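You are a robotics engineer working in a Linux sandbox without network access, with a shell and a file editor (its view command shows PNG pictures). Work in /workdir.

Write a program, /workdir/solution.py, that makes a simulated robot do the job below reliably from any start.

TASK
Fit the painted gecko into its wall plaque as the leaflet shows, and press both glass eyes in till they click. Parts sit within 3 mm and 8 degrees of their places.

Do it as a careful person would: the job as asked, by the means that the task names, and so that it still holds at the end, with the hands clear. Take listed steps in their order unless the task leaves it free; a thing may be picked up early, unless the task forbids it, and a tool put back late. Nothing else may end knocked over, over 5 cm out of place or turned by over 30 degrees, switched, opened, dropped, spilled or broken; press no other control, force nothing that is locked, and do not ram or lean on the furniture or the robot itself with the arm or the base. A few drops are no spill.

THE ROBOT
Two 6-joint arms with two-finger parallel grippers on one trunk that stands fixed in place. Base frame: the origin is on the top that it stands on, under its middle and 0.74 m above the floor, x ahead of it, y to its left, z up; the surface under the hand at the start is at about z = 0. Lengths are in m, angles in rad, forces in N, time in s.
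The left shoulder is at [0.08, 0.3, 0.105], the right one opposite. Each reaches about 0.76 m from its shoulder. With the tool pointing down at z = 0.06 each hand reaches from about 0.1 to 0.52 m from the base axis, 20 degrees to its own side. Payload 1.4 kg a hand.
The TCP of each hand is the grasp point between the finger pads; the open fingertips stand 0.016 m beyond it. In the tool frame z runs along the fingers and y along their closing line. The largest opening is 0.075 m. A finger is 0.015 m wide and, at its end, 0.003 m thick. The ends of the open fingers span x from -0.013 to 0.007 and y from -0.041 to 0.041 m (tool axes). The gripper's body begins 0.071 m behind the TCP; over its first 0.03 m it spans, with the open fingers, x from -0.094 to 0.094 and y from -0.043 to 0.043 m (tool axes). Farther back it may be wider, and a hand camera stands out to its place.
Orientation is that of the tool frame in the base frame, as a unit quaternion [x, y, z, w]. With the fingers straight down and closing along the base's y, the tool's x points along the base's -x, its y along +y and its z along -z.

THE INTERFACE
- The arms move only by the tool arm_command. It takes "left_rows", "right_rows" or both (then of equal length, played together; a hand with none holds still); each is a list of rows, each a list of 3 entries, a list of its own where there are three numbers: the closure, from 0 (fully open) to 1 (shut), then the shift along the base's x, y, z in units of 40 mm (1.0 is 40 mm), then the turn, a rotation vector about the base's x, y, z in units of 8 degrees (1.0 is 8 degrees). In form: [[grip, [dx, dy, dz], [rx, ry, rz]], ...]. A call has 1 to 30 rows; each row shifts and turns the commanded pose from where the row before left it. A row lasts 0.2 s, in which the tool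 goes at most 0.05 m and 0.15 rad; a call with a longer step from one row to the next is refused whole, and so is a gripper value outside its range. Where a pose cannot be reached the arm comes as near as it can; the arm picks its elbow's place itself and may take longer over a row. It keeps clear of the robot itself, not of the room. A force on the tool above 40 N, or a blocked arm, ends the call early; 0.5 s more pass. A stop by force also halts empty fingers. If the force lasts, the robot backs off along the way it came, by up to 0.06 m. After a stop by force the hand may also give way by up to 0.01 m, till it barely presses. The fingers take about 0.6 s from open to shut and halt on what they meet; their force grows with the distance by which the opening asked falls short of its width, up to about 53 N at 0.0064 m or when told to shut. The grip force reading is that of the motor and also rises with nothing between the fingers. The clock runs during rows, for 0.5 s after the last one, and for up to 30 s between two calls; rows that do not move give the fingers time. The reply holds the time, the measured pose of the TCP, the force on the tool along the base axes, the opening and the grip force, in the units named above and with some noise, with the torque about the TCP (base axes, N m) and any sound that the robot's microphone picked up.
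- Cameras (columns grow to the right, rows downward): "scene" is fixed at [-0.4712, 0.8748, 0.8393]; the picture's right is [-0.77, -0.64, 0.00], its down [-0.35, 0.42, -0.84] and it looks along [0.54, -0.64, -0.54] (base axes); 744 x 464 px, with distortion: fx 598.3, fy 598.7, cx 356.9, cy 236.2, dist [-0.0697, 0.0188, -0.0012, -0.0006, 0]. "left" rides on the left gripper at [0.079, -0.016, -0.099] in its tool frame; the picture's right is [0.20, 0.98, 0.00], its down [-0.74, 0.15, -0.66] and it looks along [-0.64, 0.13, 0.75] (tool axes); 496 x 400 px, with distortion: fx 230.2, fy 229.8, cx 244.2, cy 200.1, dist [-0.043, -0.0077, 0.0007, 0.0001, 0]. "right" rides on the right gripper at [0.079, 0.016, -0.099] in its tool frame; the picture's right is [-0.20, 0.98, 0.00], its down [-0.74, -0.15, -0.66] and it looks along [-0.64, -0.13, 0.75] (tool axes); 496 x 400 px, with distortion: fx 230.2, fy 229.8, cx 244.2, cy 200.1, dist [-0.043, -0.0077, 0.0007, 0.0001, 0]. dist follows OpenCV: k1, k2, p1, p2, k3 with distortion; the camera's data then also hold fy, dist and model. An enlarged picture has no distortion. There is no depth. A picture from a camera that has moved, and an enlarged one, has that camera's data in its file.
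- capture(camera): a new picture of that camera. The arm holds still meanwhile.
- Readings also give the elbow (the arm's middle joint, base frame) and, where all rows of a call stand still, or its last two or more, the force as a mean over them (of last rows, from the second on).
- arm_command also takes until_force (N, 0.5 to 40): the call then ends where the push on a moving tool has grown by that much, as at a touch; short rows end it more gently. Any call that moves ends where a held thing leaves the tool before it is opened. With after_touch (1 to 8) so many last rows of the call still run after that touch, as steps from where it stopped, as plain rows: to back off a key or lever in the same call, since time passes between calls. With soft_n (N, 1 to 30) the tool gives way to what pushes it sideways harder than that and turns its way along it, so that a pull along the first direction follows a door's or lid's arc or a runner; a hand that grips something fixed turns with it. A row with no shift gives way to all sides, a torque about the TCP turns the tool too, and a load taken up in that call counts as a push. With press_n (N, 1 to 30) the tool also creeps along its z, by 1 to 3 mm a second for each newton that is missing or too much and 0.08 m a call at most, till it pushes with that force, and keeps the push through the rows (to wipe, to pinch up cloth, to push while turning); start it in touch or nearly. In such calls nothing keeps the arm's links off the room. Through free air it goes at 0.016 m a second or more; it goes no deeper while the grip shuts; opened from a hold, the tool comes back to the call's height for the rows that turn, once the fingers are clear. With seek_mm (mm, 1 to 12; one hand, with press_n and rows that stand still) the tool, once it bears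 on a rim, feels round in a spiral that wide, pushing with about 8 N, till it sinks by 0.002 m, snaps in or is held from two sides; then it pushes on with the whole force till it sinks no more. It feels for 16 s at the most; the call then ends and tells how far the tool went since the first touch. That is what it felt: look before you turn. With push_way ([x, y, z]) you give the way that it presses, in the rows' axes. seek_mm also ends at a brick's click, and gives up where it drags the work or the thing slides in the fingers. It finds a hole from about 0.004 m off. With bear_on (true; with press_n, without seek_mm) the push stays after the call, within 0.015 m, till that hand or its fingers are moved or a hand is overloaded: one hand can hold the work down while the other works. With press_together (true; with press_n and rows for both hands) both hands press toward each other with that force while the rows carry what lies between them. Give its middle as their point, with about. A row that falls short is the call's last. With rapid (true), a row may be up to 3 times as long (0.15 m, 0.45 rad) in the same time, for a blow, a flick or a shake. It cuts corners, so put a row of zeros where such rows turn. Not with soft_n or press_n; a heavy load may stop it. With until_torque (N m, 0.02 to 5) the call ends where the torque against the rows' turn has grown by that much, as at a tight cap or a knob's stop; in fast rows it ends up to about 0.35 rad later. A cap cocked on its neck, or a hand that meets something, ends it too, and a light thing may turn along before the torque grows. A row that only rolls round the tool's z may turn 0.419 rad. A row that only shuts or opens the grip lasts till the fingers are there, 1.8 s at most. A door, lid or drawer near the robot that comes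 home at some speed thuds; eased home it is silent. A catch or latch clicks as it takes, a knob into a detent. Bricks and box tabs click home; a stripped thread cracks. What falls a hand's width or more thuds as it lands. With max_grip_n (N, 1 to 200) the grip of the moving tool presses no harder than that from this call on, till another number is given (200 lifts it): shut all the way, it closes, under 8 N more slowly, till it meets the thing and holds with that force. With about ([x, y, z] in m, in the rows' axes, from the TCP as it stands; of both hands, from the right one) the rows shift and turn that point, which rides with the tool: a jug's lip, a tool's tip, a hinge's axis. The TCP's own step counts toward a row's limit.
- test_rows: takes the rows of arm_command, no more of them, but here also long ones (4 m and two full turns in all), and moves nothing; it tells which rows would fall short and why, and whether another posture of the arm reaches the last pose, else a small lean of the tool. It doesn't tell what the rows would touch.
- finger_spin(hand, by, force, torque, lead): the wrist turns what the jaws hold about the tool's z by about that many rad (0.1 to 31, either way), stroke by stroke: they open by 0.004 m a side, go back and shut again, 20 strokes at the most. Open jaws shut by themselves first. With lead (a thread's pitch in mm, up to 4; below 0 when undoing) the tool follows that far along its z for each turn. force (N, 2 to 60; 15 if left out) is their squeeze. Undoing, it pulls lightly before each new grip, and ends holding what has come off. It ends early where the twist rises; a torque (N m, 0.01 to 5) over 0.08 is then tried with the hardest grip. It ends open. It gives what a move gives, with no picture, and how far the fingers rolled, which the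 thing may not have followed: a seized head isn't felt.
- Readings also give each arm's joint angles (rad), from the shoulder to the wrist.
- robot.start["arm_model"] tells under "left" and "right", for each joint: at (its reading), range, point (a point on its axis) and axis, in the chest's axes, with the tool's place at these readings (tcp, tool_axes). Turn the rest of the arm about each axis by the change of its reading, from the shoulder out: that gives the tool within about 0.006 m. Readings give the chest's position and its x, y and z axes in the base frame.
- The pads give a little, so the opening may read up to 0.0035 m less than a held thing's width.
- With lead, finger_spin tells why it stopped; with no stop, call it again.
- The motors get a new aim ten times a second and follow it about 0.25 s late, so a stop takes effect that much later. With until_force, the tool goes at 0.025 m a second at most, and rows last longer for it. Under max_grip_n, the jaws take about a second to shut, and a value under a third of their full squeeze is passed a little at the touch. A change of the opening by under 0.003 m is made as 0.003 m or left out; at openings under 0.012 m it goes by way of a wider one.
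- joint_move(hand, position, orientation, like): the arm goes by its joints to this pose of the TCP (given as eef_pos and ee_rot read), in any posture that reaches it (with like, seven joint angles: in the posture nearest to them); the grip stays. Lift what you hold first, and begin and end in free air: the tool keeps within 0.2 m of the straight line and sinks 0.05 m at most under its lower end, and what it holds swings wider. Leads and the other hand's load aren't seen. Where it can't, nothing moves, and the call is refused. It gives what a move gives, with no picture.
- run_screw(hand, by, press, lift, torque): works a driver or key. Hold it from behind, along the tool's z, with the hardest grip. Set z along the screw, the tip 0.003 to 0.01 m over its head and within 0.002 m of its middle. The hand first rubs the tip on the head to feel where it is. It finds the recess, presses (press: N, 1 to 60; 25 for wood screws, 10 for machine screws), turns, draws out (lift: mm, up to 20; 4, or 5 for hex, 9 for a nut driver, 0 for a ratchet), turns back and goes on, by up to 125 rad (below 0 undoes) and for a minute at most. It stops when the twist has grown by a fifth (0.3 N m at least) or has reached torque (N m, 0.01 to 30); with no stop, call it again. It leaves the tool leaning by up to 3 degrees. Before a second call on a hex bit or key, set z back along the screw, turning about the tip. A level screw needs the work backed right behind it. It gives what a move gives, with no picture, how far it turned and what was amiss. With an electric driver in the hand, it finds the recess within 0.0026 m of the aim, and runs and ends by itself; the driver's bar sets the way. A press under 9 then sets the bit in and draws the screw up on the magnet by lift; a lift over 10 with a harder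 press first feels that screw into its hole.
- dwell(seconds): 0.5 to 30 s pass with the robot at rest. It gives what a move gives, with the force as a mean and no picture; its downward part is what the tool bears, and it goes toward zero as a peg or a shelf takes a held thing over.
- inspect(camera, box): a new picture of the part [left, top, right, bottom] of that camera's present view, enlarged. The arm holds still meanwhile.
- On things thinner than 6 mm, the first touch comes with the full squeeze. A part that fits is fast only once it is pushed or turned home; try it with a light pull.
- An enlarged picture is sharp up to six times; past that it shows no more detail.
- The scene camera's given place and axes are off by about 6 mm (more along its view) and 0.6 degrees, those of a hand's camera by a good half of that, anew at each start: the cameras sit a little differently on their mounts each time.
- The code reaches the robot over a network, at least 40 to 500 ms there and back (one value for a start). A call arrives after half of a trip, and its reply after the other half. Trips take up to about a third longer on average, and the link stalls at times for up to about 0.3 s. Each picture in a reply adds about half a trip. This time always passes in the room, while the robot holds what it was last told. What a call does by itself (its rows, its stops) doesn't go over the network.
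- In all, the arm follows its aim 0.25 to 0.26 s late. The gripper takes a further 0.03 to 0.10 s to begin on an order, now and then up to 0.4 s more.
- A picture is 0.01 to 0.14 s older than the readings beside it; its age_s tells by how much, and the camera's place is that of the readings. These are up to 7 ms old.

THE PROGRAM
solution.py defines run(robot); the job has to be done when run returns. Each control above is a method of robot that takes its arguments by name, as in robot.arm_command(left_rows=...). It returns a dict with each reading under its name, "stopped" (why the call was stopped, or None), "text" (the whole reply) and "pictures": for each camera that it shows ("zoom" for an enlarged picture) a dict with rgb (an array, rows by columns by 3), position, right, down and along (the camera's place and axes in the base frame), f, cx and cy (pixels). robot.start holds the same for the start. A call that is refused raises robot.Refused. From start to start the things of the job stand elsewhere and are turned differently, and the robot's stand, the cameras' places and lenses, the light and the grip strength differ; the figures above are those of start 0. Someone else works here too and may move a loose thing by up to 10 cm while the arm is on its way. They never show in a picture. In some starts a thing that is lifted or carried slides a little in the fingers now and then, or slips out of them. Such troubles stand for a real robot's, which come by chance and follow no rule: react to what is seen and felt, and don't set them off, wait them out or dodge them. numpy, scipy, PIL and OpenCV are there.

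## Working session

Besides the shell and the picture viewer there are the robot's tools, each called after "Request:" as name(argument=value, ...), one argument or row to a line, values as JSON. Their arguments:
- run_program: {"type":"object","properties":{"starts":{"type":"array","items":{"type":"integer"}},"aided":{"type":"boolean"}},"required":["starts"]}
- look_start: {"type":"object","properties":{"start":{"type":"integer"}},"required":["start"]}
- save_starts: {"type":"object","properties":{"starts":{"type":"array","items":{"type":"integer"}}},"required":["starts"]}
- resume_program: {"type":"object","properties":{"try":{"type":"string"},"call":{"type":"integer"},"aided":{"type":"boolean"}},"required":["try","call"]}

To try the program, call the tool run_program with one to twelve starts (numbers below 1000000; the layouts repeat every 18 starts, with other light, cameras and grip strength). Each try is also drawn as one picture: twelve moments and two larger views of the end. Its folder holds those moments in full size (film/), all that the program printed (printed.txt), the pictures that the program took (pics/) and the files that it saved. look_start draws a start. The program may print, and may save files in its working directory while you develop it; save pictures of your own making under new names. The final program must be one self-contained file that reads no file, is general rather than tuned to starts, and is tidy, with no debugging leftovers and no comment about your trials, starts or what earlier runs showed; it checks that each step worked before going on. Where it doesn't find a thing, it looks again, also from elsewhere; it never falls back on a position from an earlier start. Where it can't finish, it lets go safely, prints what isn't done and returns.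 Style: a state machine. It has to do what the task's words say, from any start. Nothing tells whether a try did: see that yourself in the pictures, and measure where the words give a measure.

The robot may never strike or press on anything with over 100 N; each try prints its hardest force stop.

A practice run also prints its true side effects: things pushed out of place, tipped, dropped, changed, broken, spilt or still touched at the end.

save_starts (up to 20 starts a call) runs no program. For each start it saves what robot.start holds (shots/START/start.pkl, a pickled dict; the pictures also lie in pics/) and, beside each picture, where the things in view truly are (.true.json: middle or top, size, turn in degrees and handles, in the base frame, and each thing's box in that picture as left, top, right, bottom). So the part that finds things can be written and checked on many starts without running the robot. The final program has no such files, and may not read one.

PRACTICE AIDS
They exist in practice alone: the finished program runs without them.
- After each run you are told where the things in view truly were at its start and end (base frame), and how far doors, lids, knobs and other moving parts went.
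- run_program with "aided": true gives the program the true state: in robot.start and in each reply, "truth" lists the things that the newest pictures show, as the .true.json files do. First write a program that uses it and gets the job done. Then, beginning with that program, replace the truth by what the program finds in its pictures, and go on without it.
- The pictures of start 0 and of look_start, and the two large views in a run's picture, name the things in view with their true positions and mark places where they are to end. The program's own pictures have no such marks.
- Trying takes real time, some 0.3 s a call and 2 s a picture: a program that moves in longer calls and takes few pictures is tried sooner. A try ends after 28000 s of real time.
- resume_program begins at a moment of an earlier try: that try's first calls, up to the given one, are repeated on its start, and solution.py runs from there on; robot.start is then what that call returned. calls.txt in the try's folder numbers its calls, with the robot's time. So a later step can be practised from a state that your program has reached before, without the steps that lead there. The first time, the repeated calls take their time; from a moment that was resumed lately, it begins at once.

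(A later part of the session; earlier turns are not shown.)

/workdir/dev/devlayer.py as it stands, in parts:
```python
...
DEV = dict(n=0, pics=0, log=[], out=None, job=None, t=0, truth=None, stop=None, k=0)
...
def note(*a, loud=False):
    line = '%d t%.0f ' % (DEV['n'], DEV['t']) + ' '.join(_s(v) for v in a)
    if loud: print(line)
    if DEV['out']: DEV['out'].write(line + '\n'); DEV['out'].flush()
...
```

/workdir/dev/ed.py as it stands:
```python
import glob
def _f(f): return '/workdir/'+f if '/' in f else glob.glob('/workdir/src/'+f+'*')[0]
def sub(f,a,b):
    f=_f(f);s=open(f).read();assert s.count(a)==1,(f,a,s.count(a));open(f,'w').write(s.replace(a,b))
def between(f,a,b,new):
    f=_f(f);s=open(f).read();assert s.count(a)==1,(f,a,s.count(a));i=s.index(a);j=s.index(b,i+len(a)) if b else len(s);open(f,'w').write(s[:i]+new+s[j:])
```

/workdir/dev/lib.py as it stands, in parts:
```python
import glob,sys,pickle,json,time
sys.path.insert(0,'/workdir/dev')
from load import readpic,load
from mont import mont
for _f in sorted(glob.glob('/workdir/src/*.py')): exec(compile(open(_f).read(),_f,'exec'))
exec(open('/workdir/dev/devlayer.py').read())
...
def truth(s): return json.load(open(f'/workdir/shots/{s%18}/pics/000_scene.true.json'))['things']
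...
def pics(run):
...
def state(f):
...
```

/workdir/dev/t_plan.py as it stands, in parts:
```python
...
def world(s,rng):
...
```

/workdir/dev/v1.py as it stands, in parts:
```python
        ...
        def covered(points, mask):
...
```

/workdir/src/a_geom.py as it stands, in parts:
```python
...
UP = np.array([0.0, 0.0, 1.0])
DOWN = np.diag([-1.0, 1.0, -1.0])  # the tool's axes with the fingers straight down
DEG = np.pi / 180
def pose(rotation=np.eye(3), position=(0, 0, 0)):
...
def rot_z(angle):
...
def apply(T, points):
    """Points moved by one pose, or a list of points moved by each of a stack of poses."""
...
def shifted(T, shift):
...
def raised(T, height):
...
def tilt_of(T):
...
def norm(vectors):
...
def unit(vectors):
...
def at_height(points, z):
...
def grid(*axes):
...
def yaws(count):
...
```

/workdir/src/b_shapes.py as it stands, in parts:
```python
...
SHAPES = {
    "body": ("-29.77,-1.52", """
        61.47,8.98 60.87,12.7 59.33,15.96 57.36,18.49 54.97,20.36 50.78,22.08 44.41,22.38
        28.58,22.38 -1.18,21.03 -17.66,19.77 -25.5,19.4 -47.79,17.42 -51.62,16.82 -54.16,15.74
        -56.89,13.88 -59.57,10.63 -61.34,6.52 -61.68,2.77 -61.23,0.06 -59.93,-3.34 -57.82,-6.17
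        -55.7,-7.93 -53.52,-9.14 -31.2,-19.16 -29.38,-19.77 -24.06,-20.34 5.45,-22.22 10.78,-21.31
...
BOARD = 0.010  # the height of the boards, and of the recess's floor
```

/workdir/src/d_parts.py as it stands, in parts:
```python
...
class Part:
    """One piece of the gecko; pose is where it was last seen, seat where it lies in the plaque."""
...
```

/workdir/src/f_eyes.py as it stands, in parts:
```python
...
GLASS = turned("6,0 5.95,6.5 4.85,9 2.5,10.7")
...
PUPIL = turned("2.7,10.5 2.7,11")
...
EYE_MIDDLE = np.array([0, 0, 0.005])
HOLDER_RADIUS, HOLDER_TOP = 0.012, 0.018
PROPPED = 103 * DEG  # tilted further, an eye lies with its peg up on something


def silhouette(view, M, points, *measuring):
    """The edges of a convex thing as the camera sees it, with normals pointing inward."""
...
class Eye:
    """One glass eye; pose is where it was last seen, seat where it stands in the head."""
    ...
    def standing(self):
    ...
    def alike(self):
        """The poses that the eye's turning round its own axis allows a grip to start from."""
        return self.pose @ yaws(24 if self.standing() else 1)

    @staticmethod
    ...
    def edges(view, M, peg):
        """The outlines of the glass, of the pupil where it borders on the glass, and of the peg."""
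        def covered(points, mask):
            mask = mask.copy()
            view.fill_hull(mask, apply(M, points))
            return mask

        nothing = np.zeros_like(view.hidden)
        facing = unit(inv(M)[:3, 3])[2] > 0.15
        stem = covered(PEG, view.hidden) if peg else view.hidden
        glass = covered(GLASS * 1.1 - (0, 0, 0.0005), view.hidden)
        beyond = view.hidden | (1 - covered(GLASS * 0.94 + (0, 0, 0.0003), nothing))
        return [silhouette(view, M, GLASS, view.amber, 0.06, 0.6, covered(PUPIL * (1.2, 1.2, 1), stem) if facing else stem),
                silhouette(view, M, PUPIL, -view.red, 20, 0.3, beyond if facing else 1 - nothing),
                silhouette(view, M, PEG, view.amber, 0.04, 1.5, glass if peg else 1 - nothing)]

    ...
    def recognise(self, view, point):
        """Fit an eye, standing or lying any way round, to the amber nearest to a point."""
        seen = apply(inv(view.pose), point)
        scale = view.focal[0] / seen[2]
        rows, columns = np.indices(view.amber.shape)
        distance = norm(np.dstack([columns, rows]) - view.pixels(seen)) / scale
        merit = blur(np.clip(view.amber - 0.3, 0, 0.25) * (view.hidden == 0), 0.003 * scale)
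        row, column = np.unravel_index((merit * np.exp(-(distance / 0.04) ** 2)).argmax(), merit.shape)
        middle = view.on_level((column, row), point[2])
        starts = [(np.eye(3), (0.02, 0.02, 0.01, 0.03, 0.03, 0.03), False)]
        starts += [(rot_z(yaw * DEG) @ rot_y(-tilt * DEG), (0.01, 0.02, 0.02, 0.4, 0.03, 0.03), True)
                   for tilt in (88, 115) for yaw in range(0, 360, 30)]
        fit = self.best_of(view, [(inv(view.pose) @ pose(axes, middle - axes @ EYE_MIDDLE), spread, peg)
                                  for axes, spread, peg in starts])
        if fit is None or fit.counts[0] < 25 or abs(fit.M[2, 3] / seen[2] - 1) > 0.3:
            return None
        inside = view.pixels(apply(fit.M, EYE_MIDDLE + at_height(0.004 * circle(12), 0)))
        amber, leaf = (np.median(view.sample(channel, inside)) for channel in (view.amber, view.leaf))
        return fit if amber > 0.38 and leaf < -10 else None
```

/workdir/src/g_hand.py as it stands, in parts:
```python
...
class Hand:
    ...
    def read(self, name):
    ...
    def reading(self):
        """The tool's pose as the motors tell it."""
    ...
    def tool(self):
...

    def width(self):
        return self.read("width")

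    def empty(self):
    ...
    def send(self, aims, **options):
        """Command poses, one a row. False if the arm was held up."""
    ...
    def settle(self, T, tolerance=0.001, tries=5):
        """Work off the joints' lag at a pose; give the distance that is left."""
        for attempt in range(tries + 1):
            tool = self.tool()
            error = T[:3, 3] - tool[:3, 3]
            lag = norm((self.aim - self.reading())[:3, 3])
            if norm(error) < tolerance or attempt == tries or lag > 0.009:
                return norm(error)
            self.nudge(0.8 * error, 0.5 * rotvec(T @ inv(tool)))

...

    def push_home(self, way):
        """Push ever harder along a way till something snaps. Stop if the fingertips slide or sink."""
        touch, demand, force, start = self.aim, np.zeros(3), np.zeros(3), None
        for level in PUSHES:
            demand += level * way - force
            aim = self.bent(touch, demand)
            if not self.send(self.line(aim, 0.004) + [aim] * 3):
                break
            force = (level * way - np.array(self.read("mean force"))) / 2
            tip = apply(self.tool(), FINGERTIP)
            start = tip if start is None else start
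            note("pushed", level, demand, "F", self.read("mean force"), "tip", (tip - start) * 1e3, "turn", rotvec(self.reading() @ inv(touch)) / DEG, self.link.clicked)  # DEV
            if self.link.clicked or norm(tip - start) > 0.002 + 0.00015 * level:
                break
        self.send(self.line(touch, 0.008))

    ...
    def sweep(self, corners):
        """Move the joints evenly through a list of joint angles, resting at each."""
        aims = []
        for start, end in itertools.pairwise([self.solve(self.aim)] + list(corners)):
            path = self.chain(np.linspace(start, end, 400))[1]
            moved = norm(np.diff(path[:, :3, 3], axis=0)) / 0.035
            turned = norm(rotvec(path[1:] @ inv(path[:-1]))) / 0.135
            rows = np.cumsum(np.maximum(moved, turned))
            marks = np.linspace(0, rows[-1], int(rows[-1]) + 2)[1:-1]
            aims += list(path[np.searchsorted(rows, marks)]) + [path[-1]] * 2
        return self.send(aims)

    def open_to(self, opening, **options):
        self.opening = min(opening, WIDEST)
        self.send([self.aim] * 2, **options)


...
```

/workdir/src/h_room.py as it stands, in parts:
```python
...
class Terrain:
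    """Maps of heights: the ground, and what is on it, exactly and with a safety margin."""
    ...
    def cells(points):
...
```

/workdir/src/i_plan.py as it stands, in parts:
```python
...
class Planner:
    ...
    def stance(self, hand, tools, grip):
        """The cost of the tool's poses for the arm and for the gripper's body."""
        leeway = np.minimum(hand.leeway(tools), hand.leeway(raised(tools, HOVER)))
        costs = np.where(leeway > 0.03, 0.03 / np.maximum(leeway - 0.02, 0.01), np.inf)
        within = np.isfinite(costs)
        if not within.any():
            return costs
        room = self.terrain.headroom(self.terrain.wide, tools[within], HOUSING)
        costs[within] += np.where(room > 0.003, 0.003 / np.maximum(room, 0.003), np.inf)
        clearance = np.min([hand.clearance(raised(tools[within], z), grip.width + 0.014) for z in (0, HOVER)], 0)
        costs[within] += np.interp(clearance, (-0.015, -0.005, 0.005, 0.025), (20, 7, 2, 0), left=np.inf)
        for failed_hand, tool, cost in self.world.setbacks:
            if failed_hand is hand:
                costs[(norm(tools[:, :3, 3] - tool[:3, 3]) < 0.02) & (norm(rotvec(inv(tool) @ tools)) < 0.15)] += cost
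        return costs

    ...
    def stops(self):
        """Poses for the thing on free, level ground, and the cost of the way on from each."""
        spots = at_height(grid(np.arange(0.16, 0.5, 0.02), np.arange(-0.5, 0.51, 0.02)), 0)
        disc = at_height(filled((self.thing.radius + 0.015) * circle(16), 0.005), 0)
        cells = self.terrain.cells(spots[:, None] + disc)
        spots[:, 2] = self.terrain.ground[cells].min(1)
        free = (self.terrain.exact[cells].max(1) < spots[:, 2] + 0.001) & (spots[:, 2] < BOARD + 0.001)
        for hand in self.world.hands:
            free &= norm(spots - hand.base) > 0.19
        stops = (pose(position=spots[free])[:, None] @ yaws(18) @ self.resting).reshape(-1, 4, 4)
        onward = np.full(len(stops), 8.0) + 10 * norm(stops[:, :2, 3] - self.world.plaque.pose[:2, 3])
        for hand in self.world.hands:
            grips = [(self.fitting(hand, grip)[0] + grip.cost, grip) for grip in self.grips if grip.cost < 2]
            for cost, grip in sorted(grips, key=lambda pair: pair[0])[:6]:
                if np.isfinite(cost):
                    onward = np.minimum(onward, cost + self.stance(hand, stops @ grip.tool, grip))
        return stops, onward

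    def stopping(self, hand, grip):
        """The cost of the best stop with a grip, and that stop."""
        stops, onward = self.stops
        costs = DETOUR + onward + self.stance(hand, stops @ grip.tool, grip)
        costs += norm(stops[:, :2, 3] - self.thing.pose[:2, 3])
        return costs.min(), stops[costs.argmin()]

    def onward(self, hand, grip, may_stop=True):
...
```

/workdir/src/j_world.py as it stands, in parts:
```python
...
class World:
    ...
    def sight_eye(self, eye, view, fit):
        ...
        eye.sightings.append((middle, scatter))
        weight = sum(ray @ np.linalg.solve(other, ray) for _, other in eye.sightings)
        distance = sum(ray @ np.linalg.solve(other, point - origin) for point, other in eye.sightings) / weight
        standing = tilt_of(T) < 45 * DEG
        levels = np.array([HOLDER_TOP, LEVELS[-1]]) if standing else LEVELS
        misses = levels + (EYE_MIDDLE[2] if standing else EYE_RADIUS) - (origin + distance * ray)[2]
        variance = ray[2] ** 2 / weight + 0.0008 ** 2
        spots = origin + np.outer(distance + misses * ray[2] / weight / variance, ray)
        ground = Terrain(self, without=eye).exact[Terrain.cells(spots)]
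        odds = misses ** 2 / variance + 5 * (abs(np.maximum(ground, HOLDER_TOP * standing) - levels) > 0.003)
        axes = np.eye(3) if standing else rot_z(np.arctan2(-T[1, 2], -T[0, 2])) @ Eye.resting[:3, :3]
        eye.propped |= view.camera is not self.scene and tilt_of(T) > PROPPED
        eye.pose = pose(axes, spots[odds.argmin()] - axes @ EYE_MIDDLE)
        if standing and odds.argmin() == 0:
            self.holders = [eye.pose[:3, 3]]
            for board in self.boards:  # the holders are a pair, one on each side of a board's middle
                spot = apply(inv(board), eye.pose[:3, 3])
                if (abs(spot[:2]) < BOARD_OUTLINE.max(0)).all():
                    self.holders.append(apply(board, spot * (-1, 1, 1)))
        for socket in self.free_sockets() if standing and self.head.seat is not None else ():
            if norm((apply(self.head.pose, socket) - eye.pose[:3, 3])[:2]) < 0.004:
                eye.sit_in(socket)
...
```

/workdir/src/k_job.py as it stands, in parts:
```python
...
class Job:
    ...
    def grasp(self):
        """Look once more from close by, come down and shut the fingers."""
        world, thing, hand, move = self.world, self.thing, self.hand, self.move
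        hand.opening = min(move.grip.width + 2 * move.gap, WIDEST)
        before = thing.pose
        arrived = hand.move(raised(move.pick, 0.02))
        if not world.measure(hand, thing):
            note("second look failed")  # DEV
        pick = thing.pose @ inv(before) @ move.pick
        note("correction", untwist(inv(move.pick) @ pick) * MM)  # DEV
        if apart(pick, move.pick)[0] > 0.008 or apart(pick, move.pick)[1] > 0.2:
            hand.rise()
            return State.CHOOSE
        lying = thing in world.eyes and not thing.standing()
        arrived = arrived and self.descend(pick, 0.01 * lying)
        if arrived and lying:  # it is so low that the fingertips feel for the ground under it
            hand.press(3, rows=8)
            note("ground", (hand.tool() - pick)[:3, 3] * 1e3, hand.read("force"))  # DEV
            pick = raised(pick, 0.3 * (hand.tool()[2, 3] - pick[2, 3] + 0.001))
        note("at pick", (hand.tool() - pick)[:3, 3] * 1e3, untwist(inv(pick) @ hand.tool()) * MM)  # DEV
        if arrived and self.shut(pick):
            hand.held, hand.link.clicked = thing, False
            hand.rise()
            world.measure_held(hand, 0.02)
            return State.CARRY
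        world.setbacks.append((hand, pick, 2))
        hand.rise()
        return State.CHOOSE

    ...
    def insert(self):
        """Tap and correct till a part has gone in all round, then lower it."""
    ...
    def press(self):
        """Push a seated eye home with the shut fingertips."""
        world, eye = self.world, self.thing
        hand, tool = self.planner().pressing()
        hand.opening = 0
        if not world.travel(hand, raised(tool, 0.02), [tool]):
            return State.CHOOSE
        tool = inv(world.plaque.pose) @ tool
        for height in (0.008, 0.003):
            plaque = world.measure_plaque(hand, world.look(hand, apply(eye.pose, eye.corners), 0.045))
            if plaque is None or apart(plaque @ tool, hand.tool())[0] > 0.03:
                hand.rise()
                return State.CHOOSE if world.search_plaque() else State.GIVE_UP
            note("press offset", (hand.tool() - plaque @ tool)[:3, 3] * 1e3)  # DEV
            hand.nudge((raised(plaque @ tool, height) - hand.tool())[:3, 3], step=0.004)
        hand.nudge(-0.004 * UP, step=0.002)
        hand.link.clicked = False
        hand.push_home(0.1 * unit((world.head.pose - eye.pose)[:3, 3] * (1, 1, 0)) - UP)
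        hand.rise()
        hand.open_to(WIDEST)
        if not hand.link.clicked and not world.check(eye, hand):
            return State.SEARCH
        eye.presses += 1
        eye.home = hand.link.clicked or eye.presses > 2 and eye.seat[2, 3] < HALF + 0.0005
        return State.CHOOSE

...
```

```bash
cd /workdir; cat src/c_view.py; sed -n 1,75p src/d_parts.py
```

```text
# --------------------------------------------------------------------------------------
# Pictures, and fitting known edges to them
# --------------------------------------------------------------------------------------

def blur(image, sigma):
    return cv2.GaussianBlur(image, (0, 0), sigma)


class View:
    """One picture with its lens and the camera's pose in the base frame."""

    def __init__(self, picture):
        self.rgb = picture["rgb"].astype(np.float32)
        self.size = np.array(self.rgb.shape[1::-1])
        self.focal = np.array([picture["f"], picture.get("fy", picture["f"])])
        self.centre = np.array([picture["cx"], picture["cy"]])
        self.dist = np.array(picture.get("dist", np.zeros(5)), float)
        u, _, v = np.linalg.svd(np.c_[picture["right"], picture["down"], picture["along"]])
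        self.pose = pose(u @ v, picture["position"])
        self.hidden = np.zeros(self.rgb.shape[:2], np.uint8)  # where the robot or the leaflet is
        self.others = np.zeros_like(self.hidden)  # where the things are that are not looked for
        red, green, blue = np.moveaxis(blur(self.rgb, 0.6), 2, 0)
        self.red = red
        self.leaf, self.warm = green - red, red - blue
        self.green = (green - np.maximum(red, blue)) / (red + green + blue + 40)
        self.amber = (red - blue) / (red + blue + 30)

    def pixels(self, points):
        """Where points in the camera's frame show."""
        depth = np.maximum(points[..., 2], 1e-3)
        x, y = points[..., 0] / depth, points[..., 1] / depth
        if self.dist.any():
            k1, k2, p1, p2, k3 = self.dist
            r = np.minimum(x * x + y * y, 3.0)
            x, y = (x * k + 2 * p1 * x * y + p2 * (r + 2 * x * x),
                    y * k + 2 * p2 * x * y + p1 * (r + 2 * y * y))
        return np.clip(np.stack([x, y], -1) * self.focal + self.centre, -9000, 9000)

    def shows(self, points):
        """Where points in the base frame show."""
        return self.pixels(apply(inv(self.pose), points))

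    @staticmethod
    def faces(M):
        """Whether a pose in the camera's frame is before the lens."""
        return M[2, 3] > 0.3 * norm(M[:3, 3])

    def rays(self, pixels):
        """Unit directions in the camera's frame through pixels."""
        pixels = np.asarray(pixels, float)
        ideal = (pixels.reshape(-1, 1, 2) - self.centre) / self.focal
        ideal = cv2.undistortPoints(ideal, np.eye(3), self.dist)[:, 0]
        return unit(at_height(ideal, 1.0)).reshape(pixels.shape[:-1] + (3,))

    def on_level(self, pixels, z):
        """The points at a height in the base frame that pixels show."""
        rays = self.rays(pixels) @ self.pose[:3, :3].T
        run = (z - self.pose[2, 3]) / np.minimum(rays[..., 2], -1e-3)
        return self.pose[:3, 3] + rays * run[..., None]

    @staticmethod
    def sample(image, pixels):
        flat = pixels.reshape(-1, 2)
        values = ndimage.map_coordinates(image, flat.T[::-1], order=1, mode="nearest")
        return values.reshape(pixels.shape[:-1])

    def open_at(self, pixels, hidden=None, border=2):
        """Which pixels lie in the picture with nothing known in front of them."""
        hidden = self.hidden if hidden is None else hidden
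        inside = ((pixels >= border) & (pixels <= self.size - 1 - border)).all(-1)
        index = np.clip(np.rint(pixels).astype(int), 0, self.size - 1)
        return inside & (hidden[index[..., 1], index[..., 0]] == 0)

    def fill_hull(self, mask, points):
        points = points[points[:, 2] > 0.01]
        if len(points) < 3:
            return
        hull = cv2.convexHull(self.pixels(points).astype(np.float32))
        cv2.fillConvexPoly(mask, np.rint(hull).astype(np.int32), 1)

    def fill_prism(self, mask, M, outline, bottom, top):
        """Draw an upright prism that has the pose M in the camera's frame."""
        if M[2, 3] < 0.5 * norm(M[:3, 3]):
            return
        low, high = (np.rint(self.pixels(apply(M, at_height(outline, z)))).astype(np.int32)
                     for z in (bottom, top))
        cv2.fillPoly(mask, [high], 1)
        for wall in np.stack([low, np.roll(low, -1, 0), np.roll(high, -1, 0), high], 1):
            cv2.fillConvexPoly(mask, wall, 1)


class Edges:
    """Points on a thing's edges: across each, along its normal, a channel rises."""

    def __init__(self, points, tangents, normals, channel, contrast, sigma, hidden=None):
        self.points, self.tangents, self.normals = points, tangents, normals
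        self.channel, self.contrast, self.sigma, self.hidden = channel, contrast, sigma, hidden

    def measure(self, view, M, reach):
        """Look across each open point; give the points, their directions, the finds and hits."""
        seen = apply(M, self.points)
        here = view.pixels(seen)
        along = unit(view.pixels(apply(M, self.points + 1e-4 * self.tangents)) - here)
        across = np.c_[along[:, 1], -along[:, 0]]
        step = view.pixels(apply(M, self.points + 1e-4 * self.normals)) - here
        across *= np.sign((across * step).sum(1))[:, None]
        keep = (seen[:, 2] > 0.02) & view.open_at(here, self.hidden)
        keep &= view.open_at(here + 2 * across, self.hidden)
        keep &= view.open_at(here - 2 * across, self.hidden)
        if not keep.any():
            return self.points[keep], across[keep], here[keep], np.zeros(0, bool)
        here, across = here[keep], across[keep]
        span = np.clip(reach * view.focal[0] / seen[keep, 2], 1.5, 40)
        offsets = np.arange(-np.ceil(span.max()) - 3, np.ceil(span.max()) + 3.1, 0.5)
        line = here[:, None] + offsets[:, None] * across[:, None]
        profile = view.sample(self.channel, line)
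        rise = ndimage.gaussian_filter1d(profile, 1.6, axis=1, order=1, mode="nearest") * 6
        nearness = np.where(abs(offsets) <= span[:, None], 1 - 0.5 * (offsets / span[:, None]) ** 2, 0)
        peaks = (rise >= np.roll(rise, 1, 1)) & (rise > np.roll(rise, -1, 1))
        merit = rise * nearness * peaks * view.open_at(line, self.hidden)
        best = np.clip(merit.argmax(1), 1, len(offsets) - 2)
        rows = np.arange(len(best))
        before, peak, after = (rise[rows, best + k] for k in (-1, 0, 1))
        fraction = np.clip(0.5 * (after - before) / (2 * peak - before - after + 1e-9), -1, 1)
        found = here + (offsets[best] + 0.5 * fraction)[:, None] * across
        return self.points[keep], across, found, (merit[rows, best] > 0) & (peak > self.contrast)


class Fit:
    """A thing's pose in the camera's frame, its weight, and how well each kind of edge agrees."""

    def __init__(self, M, information, counts, shares):
        self.M, self.information, self.counts, self.shares = M, information, counts, shares
        self.count = int(sum(counts))
        self.share = np.dot(counts, shares) / max(self.count, 1)


def fit_edges(view, edges_at, M, reaches, prior, spread):
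    """Refine the pose M on the edges that edges_at(M) lists, held loosely to a prior pose."""
    stiffness = np.diag(1 / np.asarray(spread, float) ** 2) if np.ndim(spread) == 1 else spread
    for reach in reaches:
        groups = edges_at(M)
        measured = [group.measure(view, M, reach) for group in groups]
        points, across, found, hits = (np.concatenate(column) for column in zip(*measured))
        kinds = np.concatenate([np.full(len(m[0]), i) for i, m in enumerate(measured)])
        sigma = np.array([group.sigma for group in groups])[kinds]
        if hits.sum() < 6:
            return Fit(M, np.zeros((6, 6)), [0] * len(groups), [0] * len(groups))
        for softness in (1.0, 0.6, 0.4, 0.4):
            seen = apply(M, points)
            scale = view.focal[0] / seen[:, 2]
            error = ((view.pixels(seen) - found) * across).sum(1)
            slope = np.c_[across, -(across * seen[:, :2]).sum(1) / seen[:, 2]] * scale[:, None]
            slope = slope @ M[:3, :3]
            jacobian = np.c_[slope, np.cross(points, slope)]
            cutoff = np.maximum(1.6 * softness * reach * scale, 3 * sigma)
            weight = hits * np.maximum(1 - (error / cutoff) ** 2, 0) ** 2 / sigma ** 2
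            information = (jacobian.T * weight) @ jacobian
            pull = (jacobian.T * weight) @ error + stiffness @ untwist(inv(prior) @ M)
            M = M @ twist(-np.linalg.solve(information + stiffness, pull))
    agrees = hits & (abs(error) < np.maximum(0.0005 * scale, 0.8))
    counts = [(kinds == i).sum() for i in range(len(groups))]
    shares = [agrees[kinds == i].sum() / max(count, 1) for i, count in enumerate(counts)]
    return Fit(M, information, counts, shares)


def score_poses(view, image, poses, probes, weights):
    """For many poses in the camera's frame, the weighted sum of an image at a thing's probes."""
    padded = np.pad(np.where(view.hidden > 0, 0, image), 1).astype(np.float32)
    scores = []
    for chunk in np.array_split(poses.astype(np.float32), 1 + len(poses) * len(probes) // 500000):
        seen = probes.astype(np.float32) @ chunk[:, :3, :3].transpose(0, 2, 1) + chunk[:, None, :3, 3]
        index = np.clip(view.pixels(seen) + 1.5, 0, view.size + 1).astype(np.int32)
        scores.append(padded[index[..., 1], index[..., 0]] @ weights)
    return np.concatenate(scores)


def slid_poses(M, reach, step, turns=(0.0,), axes=None):
    """The pose M shifted over a grid and turned, within its own level or that of given axes."""
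    axes = M[:3, :3] if axes is None else axes
    run = np.arange(-round(reach / step), round(reach / step) + 1) * step
    shifts = at_height(np.stack(np.meshgrid(run, run), -1).reshape(-1, 2), 0) @ axes.T
    poses = np.array([pose(rot(axes[:, 2] * turn) @ M[:3, :3], M[:3, 3]) for turn in turns])
    poses = np.repeat(poses[:, None], len(shifts), 1)
    poses[:, :, :3, 3] += shifts
    return poses.reshape(-1, 4, 4)


# --------------------------------------------------------------------------------------
# The gecko's parts: recognised by their painted dots, measured by dots and outline
# --------------------------------------------------------------------------------------

GREEN = 0.02  # from here on View.green is the gecko's paint


def upright_edges(points, normals, z, *measuring):
    normals = at_height(normals, 0)
    return Edges(at_height(points, z), np.cross(UP, normals), normals, *measuring)


def triangles(points, neighbours, reach):
    """Counter-clockwise triples of points near each other that do not lie on a line."""
    distances = norm(points[:, None] - points)
    found = set()
    for i, row in enumerate(distances):
        near = [j for j in np.argsort(row)[1:neighbours + 1] if row[j] < reach]
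        found.update(tuple(sorted((i, j, k))) for j, k in itertools.combinations(near, 2))
    triples = np.array(sorted(found), int).reshape(-1, 3)
    areas = np.linalg.det(points[triples[:, 1:]] - points[triples[:, :1]])
    triples[areas < 0] = triples[areas < 0, ::-1]
    return triples[abs(areas) > 3e-5]


def painted_dots(view):
    """The pixels of the yellow and orange spots that have green paint, or its glare, round them."""
    paint = (view.green > GREEN) & (view.hidden == 0)
    if paint.sum() < 30:
        return np.zeros((0, 2))
    spots = view.on_level(np.argwhere(paint)[::7, ::-1], 0.02) - view.pose[:3, 3]
    scale = view.focal[0] / np.percentile(spots @ view.pose[:3, 2], 10)
    size = int(np.clip(0.005 * scale, 3, 30)) * 2 + 1
    disc = cv2.getStructuringElement(cv2.MORPH_ELLIPSE, (size, size))
    paint = (view.green > 0.3 * GREEN) & (cv2.dilate(paint.astype(np.uint8), disc, iterations=2) > 0)
    pixels = []
    for image in (view.warm - view.leaf, -2000 * np.clip(view.green, -GREEN, 0.6 * GREEN)):
        bright = cv2.morphologyEx(image, cv2.MORPH_TOPHAT, disc)
        local = cv2.dilate(bright, np.ones((size // 2 | 1,) * 2, np.uint8))
        labels, _ = ndimage.label((bright > np.maximum(14, 0.5 * local)) & (view.hidden == 0))
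        for label, box in enumerate(ndimage.find_objects(labels), 1):
            box = tuple(slice(max(span.start - 3, 0), span.stop + 3) for span in box)
            spot = labels[box] == label
            if spot.sum() < max(3, (0.001 * scale) ** 2) or not paint[box].any():
                continue
            ring = ndimage.binary_dilation(spot, iterations=3) & ~ndimage.binary_dilation(spot)
            if paint[box][ring].mean() > 0.6 and paint[box][spot].mean() < 0.7:
                pixel = np.add(ndimage.center_of_mass(bright[box] * spot), (box[0].start, box[1].start))[::-1]
                if all(norm(pixel - other) > 0.002 * scale for other in pixels):
                    pixels.append(pixel)
    return np.array(pixels).reshape(-1, 2)


class Part:
    """One piece of the gecko; pose is where it was last seen, seat where it lies in the plaque."""

    resting = pose(position=HALF * UP)

    def __init__(self, name):
        place, self.outline, dots = map(millimetres, SHAPES[name])
        self.name, self.pose, self.seat = name, None, None
        self.place = pose(position=(*place[0], BOARD))
        self.dots, self.radii = dots[:, :2], dots[:, 2]
        self.rim, self.outward = along_outline(self.outline, 0.0015)
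        self.radius = norm(self.outline).max()
        self.sole = at_height(self.outline, 0)
        self.corners = np.r_[at_height(self.outline, HALF), at_height(self.outline, -HALF)]
        self.cloud = np.vstack([at_height(filled(self.outline, 0.0015), z) for z in (HALF, -HALF)]
                               + [at_height(self.rim, z) for z in np.linspace(-HALF, HALF, 11)])
        self.rings = (self.dots[:, None] + self.radii[:, None, None] * circle(12)).reshape(-1, 2)
        self.inward = np.tile(-circle(12), (len(dots), 1))
        triples = triangles(self.dots, 7, 0.06)
        self.triples = np.vstack([np.roll(triples, k, 1) for k in range(3)])
```

```bash
cd /workdir; cat > /tmp/a.py <<'E'
import sys;sys.path.insert(0,'dev')
from lib import *
from collections import defaultdict
d=defaultdict(list)
for s in range(18):
    for t in truth(s): d[t['name']].append((s,t['centre'],t.get('size')))
for k,v in d.items():
    c=np.array([x[1] for x in v]);print(k[:40].ljust(40),len(v),c.min(0),c.max(0),v[0][2])
print([len(Part(n).cloud) for n in SHAPES],len(Eye.cloud))
E
python3 /tmp/a.py; cat src/e_table.py | head -150; ls shots | tr '\n' ' '
```

```text
gecko plaque                             18 [ 0.302 -0.064  0.008] [0.379 0.103 0.008] [0.31, 0.188, 0.016]
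gecko body                               18 [0.187 0.193 0.008] [0.5   0.518 0.018] [0.124, 0.045, 0.016]
gecko head                               18 [ 0.149 -0.452  0.008] [ 0.516 -0.089  0.018] [0.057, 0.041, 0.016]
thick tail piece                         18 [ 0.132 -0.444  0.008] [0.449 0.009 0.018] [0.08, 0.039, 0.016]
curled tail piece                        18 [0.151 0.128 0.008] [0.553 0.488 0.018] [0.047, 0.056, 0.016]
right front leg                          18 [ 0.198 -0.487  0.008] [ 0.532 -0.116  0.018] [0.044, 0.056, 0.016]
left front leg                           18 [0.335 0.204 0.018] [0.385 0.354 0.018] [0.06, 0.047, 0.016]
right hind leg                           18 [0.146 0.141 0.008] [0.528 0.48  0.018] [0.052, 0.055, 0.016]
left hind leg                            18 [ 0.299 -0.306  0.018] [ 0.353 -0.156  0.018] [0.054, 0.056, 0.016]
glass eye                                33 [ 0.174 -0.024  0.006] [0.616 0.584 0.021] [0.012, 0.012, 0.017]
left gecko board                         18 [0.31  0.245 0.009] [0.36  0.395 0.009] [0.21, 0.26, 0.018]
right gecko board                        18 [ 0.306 -0.345  0.005] [ 0.36  -0.195  0.005] [0.21, 0.26, 0.01]
gecko leaflet                            18 [ 0.564 -0.063  0.133] [0.637 0.128 0.133] [0.42, 0.193, 0.265]
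right herb greenhouse board              1 [ 0.45  -0.37  -0.289] [ 0.45  -0.37  -0.289] [0.25, 0.3, 0.022]
[5835, 2556, 2829, 2222, 2316, 2274, 2475, 2460] 840


# --------------------------------------------------------------------------------------
# The flat things: plaque, boards and leaflet, found by their patterns as seen from above
# --------------------------------------------------------------------------------------

CORNER = np.array([0.0, -0.8])  # of the stretch of table that is searched and mapped
EXTENT = np.array([0.8, 1.6])
CELL = 0.003
PLAQUE_OUTLINE = rectangle(0.31, 0.188)
BOARD_OUTLINE = rectangle(0.21, 0.26)
LEAFLET_WIDTH, LEAFLET_DEPTH, LEAFLET_HEIGHT, LEAFLET_LEAN = 0.42, 0.2, 0.27, 0.5


def from_above(view, image, z):
    """An image laid onto a level of the table, rows along y, and where the view reaches."""
    x, y = np.meshgrid(*(CORNER[k] + np.arange(0, EXTENT[k], CELL) for k in (0, 1)))
    seen = apply(inv(view.pose), np.stack([x, y, np.full_like(x, z)], -1))
    pixels = view.pixels(seen)
    steep = view.pose[2, 3] - z > 0.33 * norm(seen)
    reached = view.open_at(pixels) & steep & (seen[..., 2] > 0.4 * norm(seen))
    return view.sample(image, pixels).astype(np.float32), reached


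def green_patches(view):
    """For each patch of paint that no known part explains, the points that it covers."""
    known, _ = from_above(view, view.others.astype(np.float32), 0.018)
    paint, reached = from_above(view, (view.green > GREEN).astype(np.float32), 0.018)
    paint = (blur(paint * reached, 1) > 0.5) & ~ndimage.binary_dilation(known > 0.5, iterations=3)
    labels, count = ndimage.label(paint)
    patches = [CORNER + np.argwhere(labels == label)[:, ::-1] * CELL for label in range(1, count + 1)]
    return [at_height(patch, 0.018) for patch in patches if len(patch) > 30]


def find_pattern(image, layers, yaws, z):
    """The level pose at which polygons with given values match a map best, and the score."""
    half = int(max(norm(polygon).max() for polygon, _ in layers) / CELL) + 1
    padded, best = np.pad(image.astype(np.float32), half), (-np.inf, None)
    for yaw in yaws:
        pattern = np.zeros((2 * half + 1,) * 2, np.float32)
        for polygon, value in layers:
            corners = polygon @ rot_z(yaw)[:2, :2].T / CELL + half
            cv2.fillPoly(pattern, [np.rint(corners * 8).astype(np.int32)], value, shift=3)
        _, score, _, cell = cv2.minMaxLoc(cv2.matchTemplate(padded, pattern, cv2.TM_CCORR))
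        score /= abs(pattern).sum()
        if score > best[0]:
            best = score, flat_pose(*(CORNER + np.array(cell) * CELL), z, yaw)
    return best


def leaflet_mask(view, foot, lowest):
    """Where the leaflet's face shows in a picture, from a height up."""
    sheet = grid(np.linspace(-1, 1, 12) * (LEAFLET_WIDTH / 2 + 0.01), np.linspace(lowest, LEAFLET_HEIGHT, 8))
    mask = np.zeros_like(view.hidden)
    view.fill_hull(mask, apply(inv(view.pose) @ foot, np.c_[sheet[:, 1] * LEAFLET_LEAN, sheet]))
    return mask


def paleness(views, z, leaflet=None):
    """A map that is 1 on paper and boards, -1 on wood and 0 where no view reaches."""
    total = weight = 0
    for view in views:
        red, blue = view.rgb[..., 0], view.rgb[..., 2]
        pale, reached = from_above(view, np.clip((blue / (red + 20) - 0.66) / 0.06, -1, 1), z)
        if leaflet is not None:
            reached &= from_above(view, leaflet_mask(view, leaflet, 0), z)[0] == 0
        trust = reached / view.camera.accuracy
        total, weight = total + pale * trust, weight + trust
    return total / np.maximum(weight, 1)


def find_leaflet(views):
    """The middle of the leaflet's front foot, with x pointing behind it, or None."""
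    layers = [(rectangle(0.04, LEAFLET_WIDTH + 0.06) + (0.002, 0), -1),
              (rectangle(0.022, LEAFLET_WIDTH) + (0.011, 0), 1.4)]
    pale = paleness(views, 0)
    pale[:, :int(0.3 / CELL)] = 0
    score, foot = find_pattern(pale, layers, np.arange(-30, 31) * DEG, 0)
    return foot if score > 0.3 else None


def find_boards(views, leaflet):
    pale, boards = paleness(views, BOARD, leaflet), []
    pale[:int(0.22 / CELL)] = pale[-int(0.22 / CELL):] = 0
    layers = [(BOARD_OUTLINE * 1.12, -1), (BOARD_OUTLINE, 1), (BOARD_OUTLINE * 0.88, 0.15)]
    for _ in range(2):
        score, board = find_pattern(pale, layers, np.arange(-90, 90, 2) * DEG, 0)
        if score > 0.3:
            boards.append(board)
            corners = (apply(board, at_height(BOARD_OUTLINE, 0))[:, :2] - CORNER) / CELL
            cv2.fillPoly(pale, [corners.astype(np.int32)], -1)
    return boards


class Plaque:
    """Measured by the rim of its recess and by the parts that lie in it."""

    def __init__(self, parts):
        self.pose, self.parts = None, parts
        self.rim, self.outward = along_outline(RECESS, 0.0015)

    def seated(self):
        return [part for part in self.parts if part.seat is not None]

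    def darkness(self, view):
        return np.where(view.green > GREEN, 0.5, 1.0).astype(np.float32) * view.red

    def edges(self, view, M):
        hidden = view.hidden | view.others
        for part in self.seated():
            part.hide(view, hidden, M @ part.seat)
        near = ((inv(M)[:2, 3] - self.rim) * self.outward).sum(1) > 0
        groups = [upright_edges(self.rim[side], self.outward[side], HALF, view.red, 20, sigma, hidden)
                  for side, sigma in ((near, 0.3), (~near, 0.7))]
        return groups + [group for part in self.seated() for group in part.landmarks(view, M, hidden)]

    def track(self, view, M):
        """The fit from a guess that a picture from nearly the same place has given, or None."""
        spread = (0.0007, 0.0007, 0.0005, 0.003, 0.003, 0.003)
        fit = fit_edges(view, lambda M: self.edges(view, M), M, (0.002, 0.0015, 0.001, 0.0008), M, spread)
        return fit if fit.count > 20 and fit.share > 0.8 else None

    def follow(self, view, M, reach=0.005, spread=(0.005, 0.005, 0.002, 0.004, 0.004, 0.03)):
        """The fit from a guess that may be off by as much as reach, or None."""
        dark = self.darkness(view)
        shown = view.pixels(apply(M, at_height(self.rim, HALF)))
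        shown = shown[view.open_at(shown)]
        if len(shown) < 30:
            return None
        image = np.clip((blur(dark, 1.5) - view.sample(blur(dark, 12), shown).mean()) / 40, -1, 1)
        band = 0.002 + reach / 12
        probes = np.r_[(self.rim + band * self.outward)[::3], (self.rim - band * self.outward)[::3]]
        weights = np.repeat([1.0, -1.0], len(probes) // 2)
        poses = slid_poses(M, reach, reach / 8, np.linspace(-4, 4, 7) * reach)
        best = poses[score_poses(view, image, poses, at_height(probes, HALF), weights).argmax()]
        reaches = np.geomspace(0.001 + reach / 4, 0.0008, 6)
        fits = [fit_edges(view, lambda M: self.edges(view, M), start, reaches, M, spread) for start in (best, M)]
        return max((fit for fit in fits if fit.count > 60 and fit.share > 0.6),
                   key=lambda fit: fit.share, default=None)

    def recognise(self, view):
        """Find the plaque anywhere in the picture."""
        dark, reached = from_above(view, self.darkness(view), 2 * HALF)
        around = blur(dark * reached, 10) / (blur(reached.astype(np.float32), 10) + 1e-6)
        image = np.clip((dark / (around + 1) - 1) / 0.2, -1, 1) * reached
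        layers = [(PLAQUE_OUTLINE * 0.92, 0.3), (RECESS, -1)]
        _, guess = find_pattern(image, layers, np.arange(0, 360, 4) * DEG, HALF)
        return self.follow(view, inv(view.pose) @ guess, 0.02, (0.03,) * 3 + (0.06,) * 3)
0 1 10 11 12 13 14 15 16 17 2 3 4 5 6 7 8 9 
```

View /workdir/start0/pics/000_scene.png

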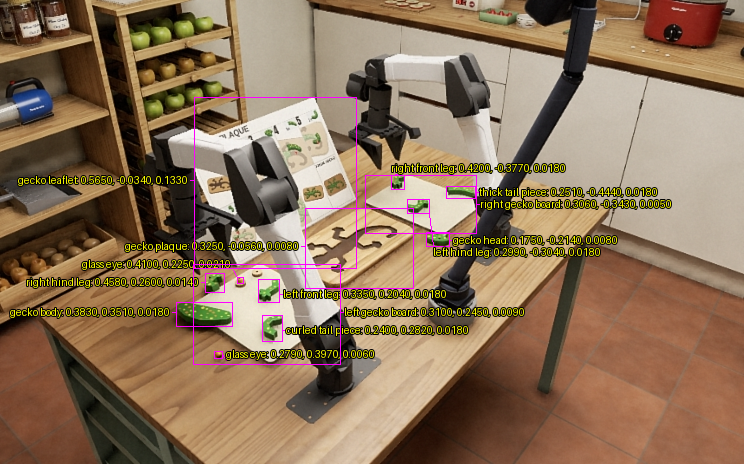

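```bash
cd /workdir; cat > /tmp/e.py <<'E'
import sys;sys.path.insert(0,'dev')
from ed import *
# 1 aim
sub('g_hand','''            aims += list(path[np.searchsorted(rows, marks)]) + [path[-1]] * 2
        return self.send(aims)
''','''            aims += list(path[np.searchsorted(rows, marks)]) + [path[-1]] * 2
        arrived = self.send(aims)
        if norm(self.lag()) > 0.006:  # in free air that much is no friction, but an error in the aim
            note("resync", self.name, self.lag() * 1e3)  # DEV
            self.aim = shifted(self.aim, -self.lag())
        return arrived
''')
sub('g_hand','''            lag = norm((self.aim - self.reading())[:3, 3])
            if norm(error) < tolerance or attempt == tries or lag > 0.009:''','''            if norm(error) < tolerance or attempt == tries or norm(self.lag()) > 0.012:''')
sub('g_hand','''    def width(self):
        return self.read("width")
''','''    def lag(self):
        return (self.aim - self.reading())[:3, 3]

    def width(self):
        return self.read("width")
''')
# 2 stops
between('i_plan','        spots = at_height(grid(np.arange(0.16, 0.5, 0.02)','        onward = np.full(len(stops)','''        terrain, margin = self.terrain, np.ones((31, 31), np.uint8)
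        spots = at_height(grid(np.arange(0.14, 0.53, 0.02), np.arange(-0.54, 0.55, 0.02)), 0)
        spots[:, 2] = terrain.ground[terrain.cells(spots)]
        highest, lowest = cv2.dilate(terrain.exact, margin), cv2.erode(terrain.ground, margin)
        uneven = (highest > lowest + 0.001) | (highest > BOARD + 0.001)
        free = ~uneven[terrain.cells(spots)]
        for hand in self.world.hands:
            free &= norm(spots - hand.base) > 0.19
        stops = (pose(position=spots[free])[:, None] @ yaws(18) @ self.resting).reshape(-1, 4, 4)
        stops = stops[~uneven[terrain.cells(apply(stops, self.thing.cloud[::23]))].any(1)]
''')
sub('i_plan','''        return costs.min(), stops[costs.argmin()]
''','''        return (costs.min(), stops[costs.argmin()]) if len(stops) else (np.inf, None)
''')
# 3 glow
sub('c_view','''        self.amber = (red - blue) / (red + blue + 30)
''','''        self.amber = (red - blue) / (red + blue + 30)
        self.glow = (red - blue) / (red + blue + 180)  # amber, and bright as well
''')
sub('f_eyes','''        return [silhouette(view, M, GLASS, view.amber, 0.06, 0.6, covered(PUPIL * (1.2, 1.2, 1), stem) if facing else stem),
''','''        ends = covered(PUPIL * (1.2, 1.2, 1), stem) if facing else stem
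        return [silhouette(view, M, GLASS, view.glow, 0.035, 0.6, ends),
''')
# 4 propped / inverted
sub('f_eyes','''        starts = [(np.eye(3), (0.02, 0.02, 0.01, 0.03, 0.03, 0.03), False)]
''','''        starts = [(axes, (0.02, 0.02, 0.01, 0.03, 0.03, 0.03), axes is DOWN) for axes in (np.eye(3), DOWN)]
''')
sub('f_eyes','''        return self.pose @ yaws(24 if self.standing() else 1)
''','''        return self.pose @ yaws(24 if abs(self.pose[2, 2]) > 0.7 else 1)
''')
sub('f_eyes','''PROPPED = 103 * DEG  # tilted further, an eye lies with its peg up on something
''','''PROPPED = 103 * DEG  # tilted further, an eye lies with its peg up on something
UPENDED = 155 * DEG  # tilted further, it rests on its pupil
''')
between('j_world','        ground = Terrain(self, without=eye).exact[Terrain.cells(spots)]','        if standing and odds.argmin() == 0:','''        terrain = Terrain(self, without=eye)
        ground = terrain.exact[terrain.cells(spots)]
        odds = misses ** 2 / variance + 5 * (abs(np.maximum(ground, HOLDER_TOP * standing) - levels) > 0.003)
        if standing or tilt_of(T) > UPENDED:
            axes = np.eye(3) if standing else DOWN
        else:
            axes = rot_z(np.arctan2(-T[1, 2], -T[0, 2])) @ Eye.resting[:3, :3]
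        eye.pose = pose(axes, spots[odds.argmin()] - axes @ EYE_MIDDLE)
        prop = terrain.wide[terrain.cells(eye.pose[:3, 3])] > levels[odds.argmin()] + 0.003
        eye.propped = prop and (eye.propped or view.camera is not self.scene and tilt_of(T) > PROPPED)
''')
# 5 housing
sub('i_plan','''        costs[within] += np.where(room > 0.003, 0.003 / np.maximum(room, 0.003), np.inf)
''','''        costs[within] += np.interp(room, (0.003, 0.012, 0.02, 0.04), (2, 0.8, 0.15, 0.07), left=np.inf)
''')
between('k_job','''            pick = raised(pick, 0.3 * (hand.tool()[2, 3]''','''        note("at pick"''','''            high = hand.tool()[2, 3] - pick[2, 3]
            arrived = high < 0.004 + 0.001 * self.attempts[thing]  # else the hand rests on something
            pick = raised(pick, 0.3 * (high + 0.001))
''')
# 6 press
sub('g_hand','''    def push_home(self, way):
        """Push ever harder along a way till something snaps. Stop if the fingertips slide or sink."""''','''    def push_home(self, way, give):
        """Push ever harder along a way till something snaps. Stop if the fingertips give more (m/N)."""''')
sub('g_hand','0.002 + 0.00015 * level','0.002 + give * level')
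sub('k_job','''        hand.push_home(0.1 * unit((world.head.pose - eye.pose)[:3, 3] * (1, 1, 0)) - UP)
''','''        inward = unit((world.head.pose - eye.pose)[:3, 3] * (1, 1, 0))
        hand.push_home(0.1 * inward - UP, 0.00017 * (1 + eye.presses))
''')
sub('k_job','eye.presses > 2 and','eye.presses > 3 and')
E
python3 /tmp/e.py; cat src/a_geom.py | sed -n 1,60p; cat dev/t_eyes.py; python3 dev/t_eyes.py
```

```text
"""Fit the painted gecko into its wall plaque and press both glass eyes in."""

import copy
import itertools
import re
from collections import Counter
from dataclasses import dataclass
from enum import Enum, auto
from functools import cached_property

import cv2
import numpy as np
from scipy import ndimage
from scipy.optimize import least_squares
from scipy.spatial import KDTree
from scipy.spatial.transform import Rotation


# --------------------------------------------------------------------------------------
# Poses are 4 x 4 matrices, or stacks of them
# --------------------------------------------------------------------------------------

UP = np.array([0.0, 0.0, 1.0])
DOWN = np.diag([-1.0, 1.0, -1.0])  # the tool's axes with the fingers straight down
DEG = np.pi / 180


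def pose(rotation=np.eye(3), position=(0, 0, 0)):
    stack = np.broadcast_shapes(np.shape(rotation)[:-2], np.shape(position)[:-1])
    result = np.zeros(stack + (4, 4))
    result[..., :3, :3], result[..., :3, 3], result[..., 3, 3] = rotation, position, 1
    return result


def rot(vector):
    return cv2.Rodrigues(np.asarray(vector, float))[0]


def rot_about(axis, angle):
    i, j = (axis + 1) % 3, (axis + 2) % 3
    result = np.zeros(np.shape(angle) + (3, 3))
    result[..., axis, axis] = 1
    result[..., i, i] = result[..., j, j] = np.cos(angle)
    result[..., j, i], result[..., i, j] = np.sin(angle), -np.sin(angle)
    return result


def rot_x(angle):
    return rot_about(0, angle)


def rot_y(angle):
    return rot_about(1, angle)


def rot_z(angle):
    return rot_about(2, angle)


def rotvec(T):
from lib import *
from multiprocessing import Pool
S=pickle.load(open('dev/eyes.pkl','rb'))
if len(sys.argv)>1 and sys.argv[1].endswith('.py'): exec(open(sys.argv[1]).read())
def one(i):
    cv2.setNumThreads(1)
    o=S[i];v=dview(o['run'],o['k']);e=Eye(None);t=o['t']
    if t is None:
        f=e.recognise(v,o['point']);return [i,'neg',f,0,0,0]
    c=np.array(t['centre']);lying=t['tilt']>45;c=c+(0,0,.002*(not lying))
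    f=e.recognise(v,c+np.random.default_rng(i).normal(0,.002,3))
    if f is None: return [i,'lie' if lying else 'std',None,0,0,0]
    T=v.pose@f.M
    return [i,'lie' if lying else 'std',f,np.arctan2(T[1,2],T[0,2])/DEG*lying,tilt_of(T)/DEG-t['tilt'],norm(apply(f.M,EYE_MIDDLE))/norm(c-v.pose[:3,3])-1]
wrap=lambda a:(a+180)%360-180
if __name__=='__main__':
    t0=time.time();I=[i for i,o in enumerate(S) if o['t'] is not None and o['t']['tilt']>45]+[i for i,o in enumerate(S) if o['t'] is not None and o['t']['tilt']<45][::2]+[i for i,o in enumerate(S) if o['t'] is None][::3]
    R=Pool(2).map(one,I,4);G={}
    for x in R:
        if x[1]=='lie' and x[2]: G.setdefault((S[x[0]]['t']['yaw'],*S[x[0]]['t']['centre']),[]).append(x)
    for g in G.values():
        y=np.array([x[3] for x in g]);m=y[np.minimum(abs(wrap(y[:,None]-y)),20).sum(1).argmin()]
        for x in g: x[3]=wrap(x[3]-m)
    for kind in('lie','std','neg'):
        r=[x for x in R if x[1]==kind];ok=np.array([x[3:] for x in r if x[2]]).reshape(-1,3)
        print(kind,len(r),'found',len(ok),*(['yaw',np.percentile(abs(ok[:,0]),[50,80,90]),'>12:',(abs(ok[:,0])>12).sum(),'tilt>12:',(abs(ok[:,1])>12).sum(),'dist',np.percentile(ok[:,2],[5,50,95])] if len(ok) and kind!='neg' else []))
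    bad=[x for x in R if (x[1]=='neg')==bool(x[2]) or abs(x[3])>12 or abs(x[4])>12];ims=[]
    for x in bad[:24]:
        o=S[x[0]];v=dview(o['run'],o['k']);im=v.rgb[...,::-1].astype(np.uint8).copy();c=np.array(o['t']['centre']) if o['t'] else o['point']
        if x[2]:
            for P in (GLASS,PEG,PUPIL): cv2.polylines(im,[np.rint(cv2.convexHull(v.pixels(apply(x[2].M,P)).astype(np.float32))*8).astype(np.int32)],True,(255,0,0),1,cv2.LINE_AA,3)
        s=int(.034*v.focal[0]/norm(c-v.pose[:3,3]));ims.append(cv2.resize(cv2.getRectSubPix(im,(s,s),tuple(v.shows(c).tolist())),(220,220)))
    if ims: mont(ims,8,200,'v/a.png',['%d %.0f %.0f'%(x[0],x[3],x[4]) for x in bad[:24]])
    print(len(bad),'%.0fs'%(time.time()-t0))
lie 131 found 127 yaw [0.47  1.565 2.857] >12: 6 tilt>12: 11 dist [-0.06  -0.011  0.117]
std 40 found 40 yaw [0. 0. 0.] >12: 0 tilt>12: 0 dist [-0.025  0.008  0.073]
neg 61 found 0
18 64s
```

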